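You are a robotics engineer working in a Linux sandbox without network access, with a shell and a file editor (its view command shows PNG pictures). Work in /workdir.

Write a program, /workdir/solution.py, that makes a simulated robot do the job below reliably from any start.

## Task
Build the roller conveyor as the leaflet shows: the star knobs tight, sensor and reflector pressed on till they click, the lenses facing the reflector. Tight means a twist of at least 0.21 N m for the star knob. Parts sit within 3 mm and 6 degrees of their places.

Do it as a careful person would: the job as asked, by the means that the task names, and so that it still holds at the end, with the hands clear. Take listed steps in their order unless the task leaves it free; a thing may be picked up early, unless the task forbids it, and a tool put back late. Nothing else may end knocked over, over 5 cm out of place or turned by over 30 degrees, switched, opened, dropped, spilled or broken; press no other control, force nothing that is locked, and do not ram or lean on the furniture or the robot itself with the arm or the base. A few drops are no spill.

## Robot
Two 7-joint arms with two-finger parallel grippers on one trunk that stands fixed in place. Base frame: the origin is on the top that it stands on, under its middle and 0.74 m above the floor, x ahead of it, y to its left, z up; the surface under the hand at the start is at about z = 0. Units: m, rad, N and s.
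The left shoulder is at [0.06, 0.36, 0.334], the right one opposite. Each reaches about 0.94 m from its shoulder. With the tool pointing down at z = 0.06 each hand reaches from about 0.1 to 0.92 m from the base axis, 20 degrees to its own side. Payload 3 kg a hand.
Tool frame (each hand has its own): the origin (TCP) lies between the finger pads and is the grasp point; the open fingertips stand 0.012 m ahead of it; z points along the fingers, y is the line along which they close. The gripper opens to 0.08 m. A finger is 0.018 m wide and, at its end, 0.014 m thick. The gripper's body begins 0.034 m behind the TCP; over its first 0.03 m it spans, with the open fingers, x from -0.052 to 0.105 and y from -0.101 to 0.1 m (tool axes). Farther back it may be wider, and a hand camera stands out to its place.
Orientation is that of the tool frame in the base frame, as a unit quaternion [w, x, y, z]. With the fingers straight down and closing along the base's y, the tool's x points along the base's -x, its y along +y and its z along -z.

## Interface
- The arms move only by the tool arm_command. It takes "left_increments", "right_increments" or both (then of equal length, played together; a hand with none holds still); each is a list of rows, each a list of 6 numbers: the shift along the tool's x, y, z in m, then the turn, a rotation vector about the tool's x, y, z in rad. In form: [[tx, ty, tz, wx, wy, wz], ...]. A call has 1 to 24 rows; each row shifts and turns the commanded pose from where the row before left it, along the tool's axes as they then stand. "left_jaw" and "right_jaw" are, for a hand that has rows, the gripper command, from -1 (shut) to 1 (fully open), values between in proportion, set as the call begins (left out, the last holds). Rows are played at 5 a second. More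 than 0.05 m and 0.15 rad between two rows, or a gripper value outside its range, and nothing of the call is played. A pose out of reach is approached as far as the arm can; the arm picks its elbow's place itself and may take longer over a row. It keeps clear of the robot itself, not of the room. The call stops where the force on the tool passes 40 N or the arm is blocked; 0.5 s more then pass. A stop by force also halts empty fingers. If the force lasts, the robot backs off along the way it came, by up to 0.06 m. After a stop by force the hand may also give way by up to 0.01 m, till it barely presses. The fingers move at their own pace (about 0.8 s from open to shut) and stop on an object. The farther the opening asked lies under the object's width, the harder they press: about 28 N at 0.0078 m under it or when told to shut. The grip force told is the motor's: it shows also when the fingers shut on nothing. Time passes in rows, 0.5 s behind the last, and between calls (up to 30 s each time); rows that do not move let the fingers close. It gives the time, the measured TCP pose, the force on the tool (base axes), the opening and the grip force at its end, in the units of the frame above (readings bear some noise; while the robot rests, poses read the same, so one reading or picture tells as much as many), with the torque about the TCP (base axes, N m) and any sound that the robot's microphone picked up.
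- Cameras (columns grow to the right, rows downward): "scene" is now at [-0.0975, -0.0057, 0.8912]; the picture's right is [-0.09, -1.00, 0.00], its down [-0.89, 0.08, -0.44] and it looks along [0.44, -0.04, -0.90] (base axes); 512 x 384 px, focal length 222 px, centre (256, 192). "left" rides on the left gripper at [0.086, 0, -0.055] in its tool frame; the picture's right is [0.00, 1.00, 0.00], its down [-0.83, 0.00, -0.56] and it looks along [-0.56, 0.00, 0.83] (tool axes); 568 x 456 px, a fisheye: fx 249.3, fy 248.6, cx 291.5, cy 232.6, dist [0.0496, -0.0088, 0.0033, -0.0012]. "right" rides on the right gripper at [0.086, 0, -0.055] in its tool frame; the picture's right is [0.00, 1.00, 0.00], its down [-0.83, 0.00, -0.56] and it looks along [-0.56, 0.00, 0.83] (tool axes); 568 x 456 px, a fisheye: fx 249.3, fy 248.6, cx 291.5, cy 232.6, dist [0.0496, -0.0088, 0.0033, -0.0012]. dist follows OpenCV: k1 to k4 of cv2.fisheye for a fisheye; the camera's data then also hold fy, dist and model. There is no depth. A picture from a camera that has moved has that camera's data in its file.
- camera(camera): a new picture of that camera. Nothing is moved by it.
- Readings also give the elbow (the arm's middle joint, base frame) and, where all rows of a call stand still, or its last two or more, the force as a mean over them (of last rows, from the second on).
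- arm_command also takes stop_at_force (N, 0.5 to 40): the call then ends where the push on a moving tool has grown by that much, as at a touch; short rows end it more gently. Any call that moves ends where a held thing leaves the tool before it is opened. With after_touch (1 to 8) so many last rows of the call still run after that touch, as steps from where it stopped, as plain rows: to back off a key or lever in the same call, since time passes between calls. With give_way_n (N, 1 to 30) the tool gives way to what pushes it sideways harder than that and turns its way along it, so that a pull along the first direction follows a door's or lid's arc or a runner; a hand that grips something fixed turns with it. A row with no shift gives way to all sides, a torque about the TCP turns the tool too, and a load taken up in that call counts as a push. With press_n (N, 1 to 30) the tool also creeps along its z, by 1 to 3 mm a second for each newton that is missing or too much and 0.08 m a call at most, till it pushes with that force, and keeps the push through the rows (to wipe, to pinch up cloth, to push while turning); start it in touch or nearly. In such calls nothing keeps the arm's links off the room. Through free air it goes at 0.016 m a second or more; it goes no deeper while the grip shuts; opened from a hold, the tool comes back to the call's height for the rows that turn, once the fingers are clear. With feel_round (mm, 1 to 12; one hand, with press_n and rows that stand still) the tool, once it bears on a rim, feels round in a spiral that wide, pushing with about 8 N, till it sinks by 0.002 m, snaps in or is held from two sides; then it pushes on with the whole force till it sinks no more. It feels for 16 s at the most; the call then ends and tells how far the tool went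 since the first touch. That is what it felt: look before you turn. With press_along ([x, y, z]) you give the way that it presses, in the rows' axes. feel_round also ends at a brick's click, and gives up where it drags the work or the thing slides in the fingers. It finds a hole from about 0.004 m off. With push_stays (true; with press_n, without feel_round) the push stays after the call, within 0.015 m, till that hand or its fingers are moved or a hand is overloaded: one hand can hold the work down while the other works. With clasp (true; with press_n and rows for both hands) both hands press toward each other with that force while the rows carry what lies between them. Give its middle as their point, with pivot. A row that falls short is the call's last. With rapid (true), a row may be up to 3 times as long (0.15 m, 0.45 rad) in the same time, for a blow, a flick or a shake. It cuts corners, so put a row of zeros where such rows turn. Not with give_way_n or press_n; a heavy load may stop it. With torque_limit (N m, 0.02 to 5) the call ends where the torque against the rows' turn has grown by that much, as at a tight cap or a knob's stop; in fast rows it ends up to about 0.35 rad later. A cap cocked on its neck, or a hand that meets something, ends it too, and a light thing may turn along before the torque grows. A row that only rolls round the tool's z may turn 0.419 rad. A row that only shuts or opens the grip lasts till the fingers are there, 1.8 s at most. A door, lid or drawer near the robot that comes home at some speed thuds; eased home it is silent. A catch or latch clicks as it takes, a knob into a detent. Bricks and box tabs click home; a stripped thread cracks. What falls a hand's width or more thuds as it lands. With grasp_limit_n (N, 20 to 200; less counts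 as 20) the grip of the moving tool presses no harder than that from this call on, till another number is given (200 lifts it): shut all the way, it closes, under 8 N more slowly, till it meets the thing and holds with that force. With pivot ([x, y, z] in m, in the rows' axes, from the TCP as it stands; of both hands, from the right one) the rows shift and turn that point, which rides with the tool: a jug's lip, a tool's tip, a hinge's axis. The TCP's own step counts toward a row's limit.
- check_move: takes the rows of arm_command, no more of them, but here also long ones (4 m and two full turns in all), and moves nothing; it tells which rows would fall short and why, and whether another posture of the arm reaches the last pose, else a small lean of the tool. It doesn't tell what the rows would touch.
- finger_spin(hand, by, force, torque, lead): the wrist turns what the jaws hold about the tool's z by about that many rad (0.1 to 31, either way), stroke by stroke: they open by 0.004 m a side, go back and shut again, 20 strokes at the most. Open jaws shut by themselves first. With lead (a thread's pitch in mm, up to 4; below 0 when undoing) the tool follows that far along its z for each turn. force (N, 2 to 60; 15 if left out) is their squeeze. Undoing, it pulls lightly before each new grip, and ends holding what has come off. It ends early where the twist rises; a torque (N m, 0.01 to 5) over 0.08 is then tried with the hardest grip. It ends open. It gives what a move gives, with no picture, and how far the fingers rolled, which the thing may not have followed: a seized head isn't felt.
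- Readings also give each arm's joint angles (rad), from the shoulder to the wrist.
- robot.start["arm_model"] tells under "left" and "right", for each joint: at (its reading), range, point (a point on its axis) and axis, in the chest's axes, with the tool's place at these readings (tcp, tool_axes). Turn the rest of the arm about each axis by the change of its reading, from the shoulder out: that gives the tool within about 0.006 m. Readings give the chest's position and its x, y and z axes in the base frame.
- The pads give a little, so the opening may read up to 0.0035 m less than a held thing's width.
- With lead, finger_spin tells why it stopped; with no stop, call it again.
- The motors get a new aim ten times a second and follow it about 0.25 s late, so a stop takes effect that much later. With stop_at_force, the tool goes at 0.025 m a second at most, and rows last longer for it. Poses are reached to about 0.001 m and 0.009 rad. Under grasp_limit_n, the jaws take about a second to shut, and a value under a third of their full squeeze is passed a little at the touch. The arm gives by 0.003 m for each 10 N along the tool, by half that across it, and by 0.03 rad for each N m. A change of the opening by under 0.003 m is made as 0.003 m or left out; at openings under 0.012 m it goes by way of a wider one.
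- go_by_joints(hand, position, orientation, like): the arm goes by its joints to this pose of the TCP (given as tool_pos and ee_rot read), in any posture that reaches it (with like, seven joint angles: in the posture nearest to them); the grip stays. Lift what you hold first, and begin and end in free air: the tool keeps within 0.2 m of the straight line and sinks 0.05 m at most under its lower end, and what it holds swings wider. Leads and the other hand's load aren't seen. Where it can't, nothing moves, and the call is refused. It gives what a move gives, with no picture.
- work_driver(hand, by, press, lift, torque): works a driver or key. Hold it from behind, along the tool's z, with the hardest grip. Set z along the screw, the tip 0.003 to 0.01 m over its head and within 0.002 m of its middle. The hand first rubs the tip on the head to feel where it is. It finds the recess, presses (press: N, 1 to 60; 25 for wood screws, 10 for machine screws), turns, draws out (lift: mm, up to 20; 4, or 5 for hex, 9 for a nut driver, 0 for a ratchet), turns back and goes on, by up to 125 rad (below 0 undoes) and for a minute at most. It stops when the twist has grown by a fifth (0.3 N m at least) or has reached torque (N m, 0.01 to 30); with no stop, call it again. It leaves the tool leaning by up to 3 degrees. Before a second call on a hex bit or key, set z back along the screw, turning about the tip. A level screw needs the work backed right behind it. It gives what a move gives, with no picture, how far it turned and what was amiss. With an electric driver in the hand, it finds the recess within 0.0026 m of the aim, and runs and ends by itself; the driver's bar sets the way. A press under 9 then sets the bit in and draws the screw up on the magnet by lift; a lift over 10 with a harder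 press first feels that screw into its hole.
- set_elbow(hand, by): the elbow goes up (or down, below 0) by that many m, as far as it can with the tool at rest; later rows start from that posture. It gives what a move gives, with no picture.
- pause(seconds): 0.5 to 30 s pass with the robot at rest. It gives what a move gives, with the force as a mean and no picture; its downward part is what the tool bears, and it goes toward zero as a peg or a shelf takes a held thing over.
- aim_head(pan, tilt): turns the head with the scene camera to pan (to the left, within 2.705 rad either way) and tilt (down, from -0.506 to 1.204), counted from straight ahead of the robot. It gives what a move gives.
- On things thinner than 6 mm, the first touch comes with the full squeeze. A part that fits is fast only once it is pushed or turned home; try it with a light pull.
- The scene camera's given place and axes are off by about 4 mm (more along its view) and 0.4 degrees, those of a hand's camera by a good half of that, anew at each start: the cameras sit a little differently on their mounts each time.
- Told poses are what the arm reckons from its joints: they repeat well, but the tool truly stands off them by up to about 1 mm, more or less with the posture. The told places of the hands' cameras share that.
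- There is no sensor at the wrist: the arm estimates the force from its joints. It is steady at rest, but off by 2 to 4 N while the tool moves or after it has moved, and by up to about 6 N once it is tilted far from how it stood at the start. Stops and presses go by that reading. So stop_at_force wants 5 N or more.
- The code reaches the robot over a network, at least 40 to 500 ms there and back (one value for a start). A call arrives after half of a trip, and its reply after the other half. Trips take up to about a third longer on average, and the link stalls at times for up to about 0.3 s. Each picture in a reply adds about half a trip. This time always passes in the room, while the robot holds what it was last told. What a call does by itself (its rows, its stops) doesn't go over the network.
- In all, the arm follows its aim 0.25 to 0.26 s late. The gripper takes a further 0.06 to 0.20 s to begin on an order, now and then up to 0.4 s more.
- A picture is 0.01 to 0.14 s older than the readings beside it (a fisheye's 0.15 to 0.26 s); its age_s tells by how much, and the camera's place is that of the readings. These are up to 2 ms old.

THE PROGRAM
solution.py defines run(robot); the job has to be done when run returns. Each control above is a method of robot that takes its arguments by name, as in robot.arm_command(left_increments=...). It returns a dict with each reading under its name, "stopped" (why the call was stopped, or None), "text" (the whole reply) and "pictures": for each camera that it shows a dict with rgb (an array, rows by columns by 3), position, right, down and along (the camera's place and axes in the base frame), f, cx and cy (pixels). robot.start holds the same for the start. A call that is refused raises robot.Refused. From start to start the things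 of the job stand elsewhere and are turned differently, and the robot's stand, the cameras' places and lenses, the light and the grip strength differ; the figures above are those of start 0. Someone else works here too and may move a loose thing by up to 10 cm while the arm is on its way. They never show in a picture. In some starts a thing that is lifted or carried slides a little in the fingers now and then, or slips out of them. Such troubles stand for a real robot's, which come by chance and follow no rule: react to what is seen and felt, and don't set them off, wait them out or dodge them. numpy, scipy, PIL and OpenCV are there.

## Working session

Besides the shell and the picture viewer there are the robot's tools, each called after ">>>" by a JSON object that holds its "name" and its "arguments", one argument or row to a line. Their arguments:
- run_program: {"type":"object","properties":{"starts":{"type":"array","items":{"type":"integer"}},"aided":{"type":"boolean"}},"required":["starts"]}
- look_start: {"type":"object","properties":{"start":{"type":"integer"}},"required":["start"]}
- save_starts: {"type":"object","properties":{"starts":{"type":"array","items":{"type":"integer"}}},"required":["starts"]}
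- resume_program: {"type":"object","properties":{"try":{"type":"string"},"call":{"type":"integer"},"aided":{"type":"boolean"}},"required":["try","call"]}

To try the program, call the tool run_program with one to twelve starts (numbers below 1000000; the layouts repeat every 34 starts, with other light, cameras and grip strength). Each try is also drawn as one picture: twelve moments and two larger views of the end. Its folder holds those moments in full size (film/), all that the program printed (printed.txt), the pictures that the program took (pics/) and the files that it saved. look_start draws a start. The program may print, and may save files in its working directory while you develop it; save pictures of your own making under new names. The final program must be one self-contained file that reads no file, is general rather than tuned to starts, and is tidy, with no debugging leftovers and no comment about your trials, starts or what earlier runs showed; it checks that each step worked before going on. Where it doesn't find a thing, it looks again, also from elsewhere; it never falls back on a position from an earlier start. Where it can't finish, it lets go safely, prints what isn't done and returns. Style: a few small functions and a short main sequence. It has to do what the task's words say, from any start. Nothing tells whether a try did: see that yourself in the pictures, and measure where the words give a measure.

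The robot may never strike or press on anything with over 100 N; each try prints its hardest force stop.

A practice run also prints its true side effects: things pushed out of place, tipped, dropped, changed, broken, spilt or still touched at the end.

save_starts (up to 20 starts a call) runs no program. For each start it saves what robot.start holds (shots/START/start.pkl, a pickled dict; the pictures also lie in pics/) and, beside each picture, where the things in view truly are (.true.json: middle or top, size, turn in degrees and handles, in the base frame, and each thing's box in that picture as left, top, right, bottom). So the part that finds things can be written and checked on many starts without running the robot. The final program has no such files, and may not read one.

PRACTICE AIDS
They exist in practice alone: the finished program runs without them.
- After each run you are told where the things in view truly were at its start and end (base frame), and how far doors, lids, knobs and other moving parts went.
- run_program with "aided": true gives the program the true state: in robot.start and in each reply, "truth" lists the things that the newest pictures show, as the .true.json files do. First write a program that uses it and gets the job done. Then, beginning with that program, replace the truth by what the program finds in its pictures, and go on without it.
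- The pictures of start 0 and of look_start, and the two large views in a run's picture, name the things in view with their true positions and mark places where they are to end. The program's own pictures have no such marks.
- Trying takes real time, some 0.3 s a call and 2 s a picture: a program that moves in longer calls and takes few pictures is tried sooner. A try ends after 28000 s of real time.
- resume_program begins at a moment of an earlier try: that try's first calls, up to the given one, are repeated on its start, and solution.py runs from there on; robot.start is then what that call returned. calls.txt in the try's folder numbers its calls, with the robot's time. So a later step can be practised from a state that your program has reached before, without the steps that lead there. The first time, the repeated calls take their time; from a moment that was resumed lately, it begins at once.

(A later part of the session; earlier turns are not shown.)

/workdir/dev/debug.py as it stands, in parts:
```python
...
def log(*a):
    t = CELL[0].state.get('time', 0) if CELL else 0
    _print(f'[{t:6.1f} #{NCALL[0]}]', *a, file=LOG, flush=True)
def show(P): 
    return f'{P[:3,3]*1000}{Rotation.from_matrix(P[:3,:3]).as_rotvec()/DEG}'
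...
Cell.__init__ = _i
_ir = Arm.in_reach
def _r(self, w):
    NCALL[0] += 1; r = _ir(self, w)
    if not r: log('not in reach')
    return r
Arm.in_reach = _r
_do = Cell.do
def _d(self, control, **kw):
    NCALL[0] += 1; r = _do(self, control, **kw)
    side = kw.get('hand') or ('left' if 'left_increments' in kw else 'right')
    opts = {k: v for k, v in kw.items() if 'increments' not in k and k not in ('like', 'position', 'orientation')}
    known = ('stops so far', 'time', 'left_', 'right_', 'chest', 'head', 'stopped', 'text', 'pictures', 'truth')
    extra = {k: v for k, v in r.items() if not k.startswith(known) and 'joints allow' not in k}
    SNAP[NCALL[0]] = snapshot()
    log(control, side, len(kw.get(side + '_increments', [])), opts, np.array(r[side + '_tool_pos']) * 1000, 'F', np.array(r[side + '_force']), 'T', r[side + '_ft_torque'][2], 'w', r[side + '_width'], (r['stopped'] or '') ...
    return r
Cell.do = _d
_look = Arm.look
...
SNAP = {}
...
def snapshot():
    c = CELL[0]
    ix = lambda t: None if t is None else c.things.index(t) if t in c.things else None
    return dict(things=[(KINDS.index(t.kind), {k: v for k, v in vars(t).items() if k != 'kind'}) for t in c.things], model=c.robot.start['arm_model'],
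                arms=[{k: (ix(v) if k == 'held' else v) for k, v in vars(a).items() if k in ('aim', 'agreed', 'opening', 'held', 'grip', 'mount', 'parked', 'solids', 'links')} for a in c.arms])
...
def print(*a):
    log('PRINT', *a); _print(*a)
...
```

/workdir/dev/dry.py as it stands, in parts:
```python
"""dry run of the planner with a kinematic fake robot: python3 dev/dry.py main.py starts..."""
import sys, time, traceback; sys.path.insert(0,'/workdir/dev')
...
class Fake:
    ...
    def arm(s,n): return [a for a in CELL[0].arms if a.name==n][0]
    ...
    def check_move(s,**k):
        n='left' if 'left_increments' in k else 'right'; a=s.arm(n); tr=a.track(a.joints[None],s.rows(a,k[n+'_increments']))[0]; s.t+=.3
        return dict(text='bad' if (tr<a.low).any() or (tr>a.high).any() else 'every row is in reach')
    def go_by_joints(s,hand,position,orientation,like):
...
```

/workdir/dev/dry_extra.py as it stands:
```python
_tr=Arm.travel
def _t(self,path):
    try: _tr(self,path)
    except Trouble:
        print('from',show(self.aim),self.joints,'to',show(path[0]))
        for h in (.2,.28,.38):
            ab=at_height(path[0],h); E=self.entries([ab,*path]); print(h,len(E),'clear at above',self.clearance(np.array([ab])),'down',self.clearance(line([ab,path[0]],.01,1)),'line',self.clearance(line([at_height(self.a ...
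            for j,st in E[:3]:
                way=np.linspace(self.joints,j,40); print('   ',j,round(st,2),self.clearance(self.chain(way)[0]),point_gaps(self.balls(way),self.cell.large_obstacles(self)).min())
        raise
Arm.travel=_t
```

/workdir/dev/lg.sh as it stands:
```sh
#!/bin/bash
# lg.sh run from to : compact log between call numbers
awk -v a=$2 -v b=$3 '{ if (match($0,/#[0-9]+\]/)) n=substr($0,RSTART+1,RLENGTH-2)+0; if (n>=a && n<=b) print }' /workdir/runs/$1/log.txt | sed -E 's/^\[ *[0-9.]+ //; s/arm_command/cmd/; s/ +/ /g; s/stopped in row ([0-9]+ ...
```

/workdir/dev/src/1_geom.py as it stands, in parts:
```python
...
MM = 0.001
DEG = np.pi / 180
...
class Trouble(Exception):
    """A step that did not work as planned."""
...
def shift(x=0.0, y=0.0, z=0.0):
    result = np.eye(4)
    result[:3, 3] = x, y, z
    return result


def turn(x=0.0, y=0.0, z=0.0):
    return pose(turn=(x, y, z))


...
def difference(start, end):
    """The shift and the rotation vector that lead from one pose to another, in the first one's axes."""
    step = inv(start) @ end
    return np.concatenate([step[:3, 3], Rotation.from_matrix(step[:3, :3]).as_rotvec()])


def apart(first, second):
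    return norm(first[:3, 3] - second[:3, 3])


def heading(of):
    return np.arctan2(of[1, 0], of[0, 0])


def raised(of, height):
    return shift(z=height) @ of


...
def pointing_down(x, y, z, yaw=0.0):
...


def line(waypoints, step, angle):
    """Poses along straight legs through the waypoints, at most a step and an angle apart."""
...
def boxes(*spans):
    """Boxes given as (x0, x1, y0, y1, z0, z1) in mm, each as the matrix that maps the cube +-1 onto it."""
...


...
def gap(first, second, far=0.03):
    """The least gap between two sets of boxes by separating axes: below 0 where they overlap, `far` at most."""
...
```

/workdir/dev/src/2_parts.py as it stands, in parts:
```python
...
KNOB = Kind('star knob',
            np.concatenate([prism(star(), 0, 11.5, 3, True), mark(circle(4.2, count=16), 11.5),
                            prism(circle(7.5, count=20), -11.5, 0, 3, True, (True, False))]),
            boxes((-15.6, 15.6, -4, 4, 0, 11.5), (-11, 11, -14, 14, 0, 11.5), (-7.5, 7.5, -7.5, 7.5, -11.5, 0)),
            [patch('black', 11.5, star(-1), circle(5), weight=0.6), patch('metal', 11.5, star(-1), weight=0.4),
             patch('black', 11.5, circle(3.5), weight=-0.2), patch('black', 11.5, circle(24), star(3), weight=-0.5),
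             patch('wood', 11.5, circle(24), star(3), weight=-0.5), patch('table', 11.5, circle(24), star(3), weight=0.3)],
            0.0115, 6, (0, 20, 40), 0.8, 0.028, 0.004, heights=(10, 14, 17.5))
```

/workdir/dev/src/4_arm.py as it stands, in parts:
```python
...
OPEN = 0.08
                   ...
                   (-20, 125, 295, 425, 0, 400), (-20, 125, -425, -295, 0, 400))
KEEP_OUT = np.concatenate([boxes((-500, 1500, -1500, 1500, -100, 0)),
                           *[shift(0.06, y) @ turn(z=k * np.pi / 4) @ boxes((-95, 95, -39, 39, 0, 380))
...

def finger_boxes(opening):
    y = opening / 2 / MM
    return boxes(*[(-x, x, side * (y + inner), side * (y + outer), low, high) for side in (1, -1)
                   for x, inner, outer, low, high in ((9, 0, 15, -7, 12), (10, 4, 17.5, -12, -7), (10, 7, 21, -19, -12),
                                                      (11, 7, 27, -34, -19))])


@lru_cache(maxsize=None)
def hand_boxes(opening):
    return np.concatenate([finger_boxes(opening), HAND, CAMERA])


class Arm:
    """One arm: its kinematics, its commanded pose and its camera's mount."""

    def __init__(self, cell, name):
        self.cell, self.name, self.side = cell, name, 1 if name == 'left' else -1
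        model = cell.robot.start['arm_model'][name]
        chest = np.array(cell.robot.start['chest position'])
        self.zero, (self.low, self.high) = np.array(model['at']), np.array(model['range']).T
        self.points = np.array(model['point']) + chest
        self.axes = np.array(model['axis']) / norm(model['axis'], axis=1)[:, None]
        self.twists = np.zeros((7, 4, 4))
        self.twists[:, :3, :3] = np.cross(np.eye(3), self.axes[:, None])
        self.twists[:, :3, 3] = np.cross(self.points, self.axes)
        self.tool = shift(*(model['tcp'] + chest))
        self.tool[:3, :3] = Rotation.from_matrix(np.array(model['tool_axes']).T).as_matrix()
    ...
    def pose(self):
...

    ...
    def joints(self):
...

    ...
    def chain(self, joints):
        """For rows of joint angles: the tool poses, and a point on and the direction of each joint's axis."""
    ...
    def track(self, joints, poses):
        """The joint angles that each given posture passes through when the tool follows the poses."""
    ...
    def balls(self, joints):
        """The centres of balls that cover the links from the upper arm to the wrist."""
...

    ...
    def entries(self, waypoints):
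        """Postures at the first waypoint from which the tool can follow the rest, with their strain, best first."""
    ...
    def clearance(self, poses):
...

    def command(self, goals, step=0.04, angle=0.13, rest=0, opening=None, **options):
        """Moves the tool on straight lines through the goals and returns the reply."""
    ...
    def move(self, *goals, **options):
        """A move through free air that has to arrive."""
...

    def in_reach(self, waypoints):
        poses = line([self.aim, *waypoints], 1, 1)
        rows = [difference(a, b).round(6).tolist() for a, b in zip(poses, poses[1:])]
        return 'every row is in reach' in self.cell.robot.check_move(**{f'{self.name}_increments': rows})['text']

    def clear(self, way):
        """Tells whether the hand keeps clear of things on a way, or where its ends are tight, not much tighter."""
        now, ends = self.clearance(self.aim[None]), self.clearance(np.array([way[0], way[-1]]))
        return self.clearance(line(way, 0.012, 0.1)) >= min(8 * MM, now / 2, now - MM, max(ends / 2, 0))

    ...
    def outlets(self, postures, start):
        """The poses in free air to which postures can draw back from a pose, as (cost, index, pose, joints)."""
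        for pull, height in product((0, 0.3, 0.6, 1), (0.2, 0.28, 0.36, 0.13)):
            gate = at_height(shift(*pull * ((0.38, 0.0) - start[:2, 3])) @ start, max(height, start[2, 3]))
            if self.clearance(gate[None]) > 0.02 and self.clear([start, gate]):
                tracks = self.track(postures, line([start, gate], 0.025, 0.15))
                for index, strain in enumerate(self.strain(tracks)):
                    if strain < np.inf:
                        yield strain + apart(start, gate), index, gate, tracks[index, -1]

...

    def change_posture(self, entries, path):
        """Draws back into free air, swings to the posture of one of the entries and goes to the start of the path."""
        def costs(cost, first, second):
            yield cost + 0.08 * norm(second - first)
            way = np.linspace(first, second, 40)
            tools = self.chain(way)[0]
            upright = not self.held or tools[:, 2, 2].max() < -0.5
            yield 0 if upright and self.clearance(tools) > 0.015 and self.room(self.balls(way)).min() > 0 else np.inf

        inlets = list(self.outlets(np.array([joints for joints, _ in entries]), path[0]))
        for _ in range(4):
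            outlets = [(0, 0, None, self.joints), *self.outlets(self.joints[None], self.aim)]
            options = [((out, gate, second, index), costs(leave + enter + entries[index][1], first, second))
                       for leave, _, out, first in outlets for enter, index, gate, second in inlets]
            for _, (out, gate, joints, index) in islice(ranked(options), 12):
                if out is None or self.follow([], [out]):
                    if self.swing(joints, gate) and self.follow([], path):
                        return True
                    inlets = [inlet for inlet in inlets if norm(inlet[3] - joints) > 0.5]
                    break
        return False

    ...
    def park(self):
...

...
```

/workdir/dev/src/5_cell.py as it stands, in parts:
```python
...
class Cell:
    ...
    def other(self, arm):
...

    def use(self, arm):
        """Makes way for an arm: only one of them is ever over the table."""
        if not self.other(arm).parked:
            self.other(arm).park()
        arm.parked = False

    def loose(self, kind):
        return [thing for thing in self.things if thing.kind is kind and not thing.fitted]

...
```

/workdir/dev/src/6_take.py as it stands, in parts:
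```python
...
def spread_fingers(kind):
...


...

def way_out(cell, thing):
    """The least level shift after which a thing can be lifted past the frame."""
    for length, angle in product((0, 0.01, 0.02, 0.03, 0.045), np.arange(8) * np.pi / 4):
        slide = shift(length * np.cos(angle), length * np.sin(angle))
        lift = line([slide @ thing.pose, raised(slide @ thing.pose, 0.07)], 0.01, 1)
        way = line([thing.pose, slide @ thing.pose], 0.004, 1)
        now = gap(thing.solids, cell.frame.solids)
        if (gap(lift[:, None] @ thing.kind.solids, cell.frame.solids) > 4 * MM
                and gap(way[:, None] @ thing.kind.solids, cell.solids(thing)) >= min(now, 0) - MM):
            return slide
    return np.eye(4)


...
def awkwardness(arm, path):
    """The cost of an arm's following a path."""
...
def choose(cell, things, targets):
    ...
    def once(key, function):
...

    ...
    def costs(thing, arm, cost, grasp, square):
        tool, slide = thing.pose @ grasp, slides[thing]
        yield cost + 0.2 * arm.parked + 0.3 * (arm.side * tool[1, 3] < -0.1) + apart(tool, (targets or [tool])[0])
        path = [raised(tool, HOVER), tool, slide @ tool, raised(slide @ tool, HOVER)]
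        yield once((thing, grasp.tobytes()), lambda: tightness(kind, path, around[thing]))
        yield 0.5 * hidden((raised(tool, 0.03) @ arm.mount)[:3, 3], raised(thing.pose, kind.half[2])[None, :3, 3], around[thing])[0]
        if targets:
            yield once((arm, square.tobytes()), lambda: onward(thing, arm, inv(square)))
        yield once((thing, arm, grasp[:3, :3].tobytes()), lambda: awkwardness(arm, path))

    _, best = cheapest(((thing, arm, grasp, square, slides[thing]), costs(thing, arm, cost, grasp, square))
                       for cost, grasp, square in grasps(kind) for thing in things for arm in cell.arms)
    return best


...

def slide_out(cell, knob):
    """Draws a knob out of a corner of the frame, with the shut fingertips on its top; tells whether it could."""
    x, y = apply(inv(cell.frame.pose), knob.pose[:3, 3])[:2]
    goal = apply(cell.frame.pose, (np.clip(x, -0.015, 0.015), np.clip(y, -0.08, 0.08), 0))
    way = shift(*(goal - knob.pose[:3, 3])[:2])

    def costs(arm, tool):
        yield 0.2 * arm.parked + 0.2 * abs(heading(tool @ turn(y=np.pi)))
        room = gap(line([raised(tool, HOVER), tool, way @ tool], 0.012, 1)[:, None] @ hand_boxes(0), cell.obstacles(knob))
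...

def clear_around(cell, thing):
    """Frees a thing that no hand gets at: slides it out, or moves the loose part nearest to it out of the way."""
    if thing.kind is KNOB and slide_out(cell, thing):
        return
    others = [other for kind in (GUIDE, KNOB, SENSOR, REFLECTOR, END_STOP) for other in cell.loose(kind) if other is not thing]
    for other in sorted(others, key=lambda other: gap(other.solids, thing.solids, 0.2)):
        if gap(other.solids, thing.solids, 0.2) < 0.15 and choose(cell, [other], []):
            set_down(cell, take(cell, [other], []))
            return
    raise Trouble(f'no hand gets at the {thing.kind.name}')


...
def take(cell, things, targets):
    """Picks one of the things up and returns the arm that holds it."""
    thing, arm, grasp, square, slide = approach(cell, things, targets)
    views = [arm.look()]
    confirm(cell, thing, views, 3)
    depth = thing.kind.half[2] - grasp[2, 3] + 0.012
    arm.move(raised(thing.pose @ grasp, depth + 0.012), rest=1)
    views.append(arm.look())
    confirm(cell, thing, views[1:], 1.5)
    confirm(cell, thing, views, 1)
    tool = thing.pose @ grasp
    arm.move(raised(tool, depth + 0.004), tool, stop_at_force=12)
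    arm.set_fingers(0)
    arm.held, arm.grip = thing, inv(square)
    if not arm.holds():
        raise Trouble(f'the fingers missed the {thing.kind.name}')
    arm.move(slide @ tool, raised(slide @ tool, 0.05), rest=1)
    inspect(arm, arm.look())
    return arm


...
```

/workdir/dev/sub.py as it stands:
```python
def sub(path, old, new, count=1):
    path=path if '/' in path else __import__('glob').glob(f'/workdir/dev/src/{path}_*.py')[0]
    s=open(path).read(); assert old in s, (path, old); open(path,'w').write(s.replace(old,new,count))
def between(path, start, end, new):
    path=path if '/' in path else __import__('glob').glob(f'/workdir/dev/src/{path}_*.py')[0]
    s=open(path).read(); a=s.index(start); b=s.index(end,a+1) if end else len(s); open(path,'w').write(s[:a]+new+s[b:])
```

```bash
cd /workdir && PYTHONPATH=dev python3 - <<'EOF'
from sub import *
# drop the drag
between('6','def slide_out(','def clear_around(','')
sub('6','''    """Frees a thing that no hand gets at: slides it out, or moves the loose part nearest to it out of the way."""
    if thing.kind is KNOB and slide_out(cell, thing):
        return
''','''    """Moves the loose part that lies nearest to a thing out of the way."""
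''')
# knob boxes
sub('2',"            boxes((-15.6, 15.6, -4, 4, 0, 11.5), (-11, 11, -14, 14, 0, 11.5), (-7.5, 7.5, -7.5, 7.5, -11.5, 0)),",
"            np.concatenate([*[turn(z=k * np.pi / 3) @ boxes((-15, 15, -3, 3, 0, 11.5)) for k in range(3)],\n                            boxes((-9, 9, -9, 9, 0, 11.5), (-7.5, 7.5, -7.5, 7.5, -11.5, 0))]),")
sub('2',"heights=(10, 14, 17.5))","heights=(10, 14, 17, 19.5))")
between('6','@lru_cache(maxsize=None)\ndef grasps(','def way_out(','''@lru_cache(maxsize=None)
def grasps(kind):
    """Tool poses in a part's axes, as (cost, pose, pose once the fingers have squared the part)."""
    result, hand = [], hand_boxes(spread_fingers(kind))
    tilts = [*product((0, -10, 10, -20, 20, -30, 30), (0, -5, 5, -9, 9, -13, 13)),
             *product((-38, 45, 55, 65), (0, -7, 7, -13, 13))]
    for skew, offset, height, (pitch, roll) in product((0, -10, 10, -20, 20, 28) if kind is KNOB else (0,),
                                                       kind.offsets, kind.heights, tilts):
        square = pointing_down(-offset * MM, 0, height * MM) @ turn(y=pitch * DEG) @ shift(z=-4 * MM * (abs(pitch) > 30))
        grasp = turn(z=skew * DEG) @ square @ shift(z=7 * MM) @ turn(x=roll * DEG) @ shift(z=-7 * MM)
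        if gap(line([raised(grasp, 0.02), grasp], 0.005, 1)[:, None] @ hand, kind.solids) > 1.2 * MM:
            cost = (0.1 * kind.offsets.index(offset) + 0.2 * kind.heights.index(height)
                    + 0.025 * (abs(skew) + abs(pitch)) + 0.1 * abs(roll))
            ways = [turn(z=2 * np.pi * k / kind.symmetry) for k in range(kind.symmetry)]
            result += [(cost, way @ grasp, way @ square) for way in ways]
    return result


''')
between('4','KEEP_OUT = ','def finger_boxes','''SHOULDERS = np.concatenate([shift(0.06, y) @ turn(z=k * np.pi / 8) @ boxes((-94, 94, -19, 19, 0, 380))
                            for y in (0.36, -0.36) for k in range(8)])  # the robot lets no hand come nearer
KEEP_OUT = np.concatenate([boxes((-500, 1500, -1500, 1500, -100, 0)), SHOULDERS])


''')
between('4','    def in_reach(','    def clear(','''    def verdict(self, waypoints):
        """What the robot says to a move through the waypoints."""
        poses = line([self.aim, *waypoints], 1, 1)
        rows = [difference(a, b).round(6).tolist() for a, b in zip(poses, poses[1:])]
        return self.cell.robot.check_move(**{f'{self.name}_increments': rows})['text']

    def in_reach(self, waypoints):
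        return 'every row is in reach' in self.verdict(waypoints)

    def allowed(self, tool):
        """Asks the robot whether any posture takes the tool to a pose."""
        self.cell.make_way(self)
        verdict = self.verdict([tool])
        return 'every row is in reach' in verdict or 'another posture' in verdict

''')
between('5','    def use(','    def loose(','''    def make_way(self, arm):
        """Parks the other arm: only one of them is ever over the table."""
        if not self.other(arm).parked:
            self.other(arm).park()

    def use(self, arm):
        self.make_way(arm)
        arm.parked = False

''')
sub('6','''        tool, slide = thing.pose @ grasp, slides[thing]
        yield cost + 0.2 * arm.parked + 0.3 * (arm.side * tool[1, 3] < -0.1) + apart(tool, (targets or [tool])[0])
''','''        yield cost + 0.2 * arm.parked
        tool, slide = thing.pose @ grasp, slides[thing]
        yield 0.3 * (arm.side * tool[1, 3] < -0.1) + apart(tool, (targets or [tool])[0])
''')
sub('6','''        yield once((thing, arm, grasp[:3, :3].tobytes()), lambda: awkwardness(arm, path))
''','''        yield once((thing, arm, grasp[:3, :3].tobytes()), lambda: awkwardness(arm, path))
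        room = gap(tool @ hand_boxes(spread_fingers(kind)), SHOULDERS)
        if room < 0.014:
            yield 200 * (0.014 - room)
            yield 0 if arm.allowed(tool) else np.inf
''')
sub('6','''    arm.move(raised(tool, depth + 0.004), tool, stop_at_force=12)
''','''    arm.command([raised(tool, depth + 0.004), tool], stop_at_force=12)
    if apart(arm.pose, tool) > 3 * MM:
        raise Trouble(f'the fingers do not get round the {thing.kind.name}')
''')
between('4','    def change_posture(','        inlets = list(','''    def change_posture(self, entries, path):
        """Draws back into free air, swings to the posture of one of the entries and goes to the start of the path."""
        def costs(cost, first, second):
            yield cost + 0.08 * norm(second - first)
            way = np.linspace(first, second, 40)
            tools = self.chain(way)[0]
            places = tools[:, :3, 3]
            chord = np.linspace(places[0], places[-1], 40)
            direct = norm(places[:, None] - chord, axis=2).min(1).max() < 0.18
            high = places[0, 2] > 0.19 and places[:, 2].min() > chord[:, 2].min() - 0.04
            level = not self.held or tools[:, 2, 2].max() < -0.4
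            clear = direct and high and level and self.clearance(tools) > 0.02 and self.room(self.balls(way)).min() > 0
            yield 0 if clear else np.inf

''')
sub('4',"(0.2, 0.28, 0.36, 0.13)","(0.2, 0.28, 0.36)")
sub('dev/debug.py',"""_ir = Arm.in_reach
def _r(self, w):
    NCALL[0] += 1; r = _ir(self, w)
    if not r: log('not in reach')
    return r
Arm.in_reach = _r""","""_ir = Arm.verdict
def _r(self, w):
    NCALL[0] += 1; r = _ir(self, w)
    if 'every row' not in r: log('check', show(w[-1]), r.split('short:')[-1][:200])
    return r
Arm.verdict = _r""")
sub('dev/debug.py',"    SNAP[NCALL[0]] = snapshot()\n","""    SNAP[NCALL[0]] = snapshot()
    if control == 'go_by_joints': extra['like'] = np.array(kw['like']); extra['off'] = round(abs(extra['like'] - r[side + '_joint angles']).max(), 2)
    if r['stopped'] and 'asked' not in r['stopped']: extra['q'] = np.array(r[side + '_joint angles'])
""")
sub('dev/dry.py',"s.t+=.3\n","s.t+=.3\n        if gap(s.rows(a,k[n+'_increments'])[-1]@hand_boxes(a.opening),SHOULDERS)<.005: return dict(text='no')\n")
sub('dev/dry.py',"dict(text='bad' if","dict(text='another posture' if")
EOF
cat > /tmp/z.py <<'EOF'
import builtins
STEPS=STEPS[:7]
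_ap=approach
def approach(cell,things,targets):
    r=_ap(cell,things,targets); a=r[1]; T=r[0].pose@r[2]
    q=a.track(a.joints[None],line([a.aim,T],.02,.1))[0,-1]
    if np.hypot(T[0,3]-.06,abs(T[1,3])-.36)<.34: builtins.print(a.name,np.round(T[:3,3]*1000),round(heading(T@turn(y=np.pi))/DEG),np.round(T[:3,2],1),np.round(q,2),np.round(a.room(a.balls(q))*1000),np.round(a.balls(q)[0,[2,5]]*1000))
    return r
EOF
export OMP_NUM_THREADS=1; (timeout 560 python3 dev/dry.py - 30 10 > /tmp/d1.txt 2>&1 &) ; timeout 560 python3 dev/dry.py /tmp/z.py 7 10 2>&1 | cut -c1-300;  timeout 300 python3 dev/dry.py - 27 2>&1 | cut -c1-500; sleep 30; cat /tmp/d1.txt | cut -c1-420
```

```text
Traceback (most recent call last):
  File "/workdir/dev/dry.py", line 108, in <module>
    try: run(R); res='ok'
         ~~~^^^
  File "<string>", line 1494, in run
  File "<string>", line 1482, in install
  File "<string>", line 1469, in carry_out
  File "<string>", line 1260, in fetch
  File "<string>", line 1201, in take
  File "<string>", line 1506, in approach
IndexError: index 5 is out of bounds for axis 1 with size 3
7 FAIL IndexError('index 5 is out of bounds for axis 1 with size 3') sim106s real23s calls44 push0 knob[367 149] l yaw-4 tilt[13 10] off[ 2. 19.] slide[0 0] room1.3 14s | setdown[590 420]
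Traceback (most recent call last):
  File "/workdir/dev/dry.py", line 108, in <module>
    try: run(R); res='ok'
         ~~~^^^
  File "<string>", line 1494, in run
  File "<string>", line 1482, in install
  File "<string>", line 1469, in carry_out
  File "<string>", line 1260, in fetch
  File "<string>", line 1201, in take
  File "<string>", line 1506, in approach
IndexError: index 5 is out of bounds for axis 1 with size 3
10 FAIL IndexError('index 5 is out of bounds for axis 1 with size 3') sim199s real16s calls88 push0 
27 ok sim715s real90s calls356 push0 roller[513 295] l yaw84 tilt[0 0] off[0. 4.] slide[0 0] room2.0 1s | nochoice light sensor 1s | stop[ 228 -376] r yaw-86 tilt[-6 65] off[-39.  23.] slide[0 0] room12.5 5s | stop[ 228 -376] r yaw-86 tilt[-6 65] off[-39.  23.] slide[0 0] room12.5 4s | setdown[ 320 -420] | sensor[ 183 -384] r yaw-23 tilt[ 0 55] off[-3. 15.] slide[0 0] room8.4 1s | setdown[ 620 -420] | !!end stop: the right arm finds no way to [ 0.4 -0.2
30 ok sim666s real138s calls327 push0 knob[ 309 -293] r yaw-121 tilt[-5  0] off[ 1. 10.] slide[0 0] room6.6 22s | knob[347 259] l yaw101 tilt[13  0] off[-1. 19.] slide[0 0] room3.0 37s | knob[157 292] r yaw142 tilt[  0 -38] off[ 1. 17.] slide[0 0] room5.8 21s | setdown[ 380 -450] | reflector[223 340] l yaw-16 tilt[ 0 45] off[ 3. 21.] slide[0 0] room24.0 2s
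```

```bash
cd /workdir
sed -i 's/\[0,\[2,5\]\]/[[2,5]]/' /tmp/z.py; cat > /tmp/x.py <<'EOF'
import builtins
_tr=Arm.travel
def _t(self,path):
    try: _tr(self,path)
    except NoWay:
        e=self.entries(path)[:16]; inl=list(self.outlets(np.array([q for q,_ in e]),path[0])) if e else []
        P=path[0]
        builtins.print('NOWAY',self.name,'from',np.round(self.aim[:3,3]*1000),np.round(self.aim[:3,2],1),np.round(self.joints,1),'to',np.round(P[:3,3]*1000),'yaw',round(heading(P@turn(y=np.pi))/DEG),np.round(P[:3,2],2),'entries',len(e),np.round([s for _,s in e[:4]],1),'inlets',len(inl),'outlets',len(list(self.outlets(self.joints[None],self.aim))),'clear',round(self.clearance(P[None])*1000),'q',np.round(e[0][0],1) if e else '')
        raise
Arm.travel=_t
EOF
export OMP_NUM_THREADS=1; (timeout 560 python3 dev/dry.py /tmp/x.py 27 > /tmp/d1.txt 2>&1 &) ; timeout 560 python3 dev/dry.py /tmp/z.py 7 10 2>&1 | cut -c1-200; sleep 45; grep NOWAY /tmp/d1.txt | cut -c1-330
n=$(grep "STEP refl" runs/023_start31/log.txt | head -1| grep -oE '#[0-9]+' | tr -d '#'); dev/lg.sh 023_start31 $n 760 120 | grep -E "fit refl|PRINT|STEP" | cut -c1-120
```

```text
left [369. 354.  27.] -74 [ 0. -0. -1.] [ 1.7 -0.6 -2.1  2.8 -1.6  0.5 -0.2] [ 44. 149. 146.  70.  73. 107. 100.] [[163. 568. 564.]
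 [328. 432. 234.]]
7 ok sim242s real55s calls116 push0 knob[367 149] l yaw-4 tilt[13 10] off[ 2. 19.] slide[0 0] room1.3 21s | setdown[590 420]
right [ 378. -295.   27.] 96 [-0.  0. -1.] [-1.2  0.7  1.1  2.7 -1.6  0.6 -0.4] [ 39. 142. 141.  78.  84. 121. 106.] [[ 203. -559.  550.]
 [ 350. -378.  234.]]
10 ok sim217s real23s calls99 push0 
NOWAY right from [ 319. -420.   87.] [ 0.1  0.2 -1. ] [-1.6  0.5  1.4  2.7  2.2 -0.4 -1.1] to [ 407. -235.  112.] yaw 0 [-0.2  0.  -1. ] entries 16 [0. 0. 0. 0.] inlets 64 outlets 0 clear 15 q [-1.9 -0.   2.2  2.7  0.1  0.6  0.2]
#637] STEP reflector
#646] fit reflector [101] [ 0.5 0.83 -0.28][-0.22 -0.64 -1.58] 0.63 ERR [-0.8 1.1 -0.3] yaw -0.7 tilt 0.7/0
#647] PRINT reflector: the left hand was held up: stopped (left hand): the force on the tool passed its limit at 48 N (t
#667] STEP reflector
#673] fit reflector [107] [-0.01 0.33 0.04][-0.12 -0.39 -1.22] 0.62 ERR [-1.1 0.8 0.1] yaw 0.6 tilt 0.4/0
#677] fit reflector [108] [-0.42 -0.91 -0.55][-0.15 0.08 0.68] 0.50 ERR [-1.5 -0.1 -0.5] yaw 1.3 tilt 0.2/0
#681] fit reflector [109] [-0.09 1.44 -0.36][-0.25 -0.05 3.67] 0.60 ERR [-1.5 1.4 -0.3] yaw 5.0 tilt 0.3/0
#690] fit reflector [110] [ 0.46 -1.07 -0.04][-0.17 -0.13 -2.87] 0.60 ERR [-1.1 0.3 -0. ] yaw 2.1 tilt 0.2/0
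#707] fit reflector [111] [-1.12 -0.15 -0.15][ 0.09 0.48 -0.26] 0.78 ERR [ 0.1 -0.3 -0.2] yaw 0.8 tilt 0.5/0
#709] fit reflector [112] [-0.28 0.16 -0.82][0.09 0.36 0.28] 0.70 ERR [-0.2 -0.2 -0.8] yaw 1.1 tilt 0.4/0
#709] fit reflector [111, 112] [ 0.18 -0.1 -0.43][0.12 0.56 0. ] 0.74 ERR [ 0. -0.3 -0.4] yaw 1.1 tilt 0.6/0
#713] fit reflector [113] [-0.93 -0.52 -0.01][-0. 0.01 -0.07] 0.54 ERR [-1. -0.6 -0.8] yaw -0.1 tilt 0.4/0
#713] fit reflector [113] [-0.96 -0.48 1.56][0.16 2.81 0.11] 0.74 ERR [-1.1 -0.5 0.7] yaw 0.1 tilt 3.2/0
#717] fit reflector [114] [ 0.09 0.08 -0. ][-0. -0. 0.04] 0.64 ERR [-0.7 -0.4 0.5] yaw 0.0 tilt 0.2/3
#717] fit reflector [114] [ 1.55 0.43 -1.47][ 0.45 -7.46 -0.11] 0.66 ERR [ 0.7 -0. -1. ] yaw -0.2 tilt 7.5/3
#719] fit reflector [115] [-0.09 0.24 -0. ][ 0. -0. -0.02] 0.67 ERR [-0.8 0.7 0.4] yaw 0.0 tilt 0.2/3
#719] fit reflector [115] [ 1.7 0.54 -1.04][ 0.97 -8.42 0.02] 0.69 ERR [ 0.9 0.9 -0.8] yaw -0.0 tilt 8.5/3
#725] fit reflector [116] [-0.41 0.56 0.08][-0.03 -0.07 0.12] 0.84 ERR [-0.4 0.3 0.3] yaw 0.4 tilt 0.1/0
#725] fit reflector [116] [ 1.15 -0.07 1.25][-0.54 -0.34 -0.06] 0.88 ERR [-0.3 0.3 1.4] yaw 0.2 tilt 0.4/0
#725] STEP end stop
```

```bash
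cd /workdir && ls && wc -l dev/src/*.py && ls runs | tail -20
```

```text
__pycache__
dev
pics
runs
shots
solution.py
start0
v
  158 dev/src/1_geom.py
  190 dev/src/2_parts.py
  177 dev/src/3_vision.py
  303 dev/src/4_arm.py
  165 dev/src/5_cell.py
  289 dev/src/6_take.py
  152 dev/src/7_fit.py
   65 dev/src/8_main.py
 1499 total
017_start5
017_start9
018_start8
019_start16
019_start25
019_start5
019_start9
020_start8
021_start16
021_start25
021_start5
021_start9
022_start27
022_start31
023_start10
023_start23
023_start27
023_start30
023_start31
023_start7
```

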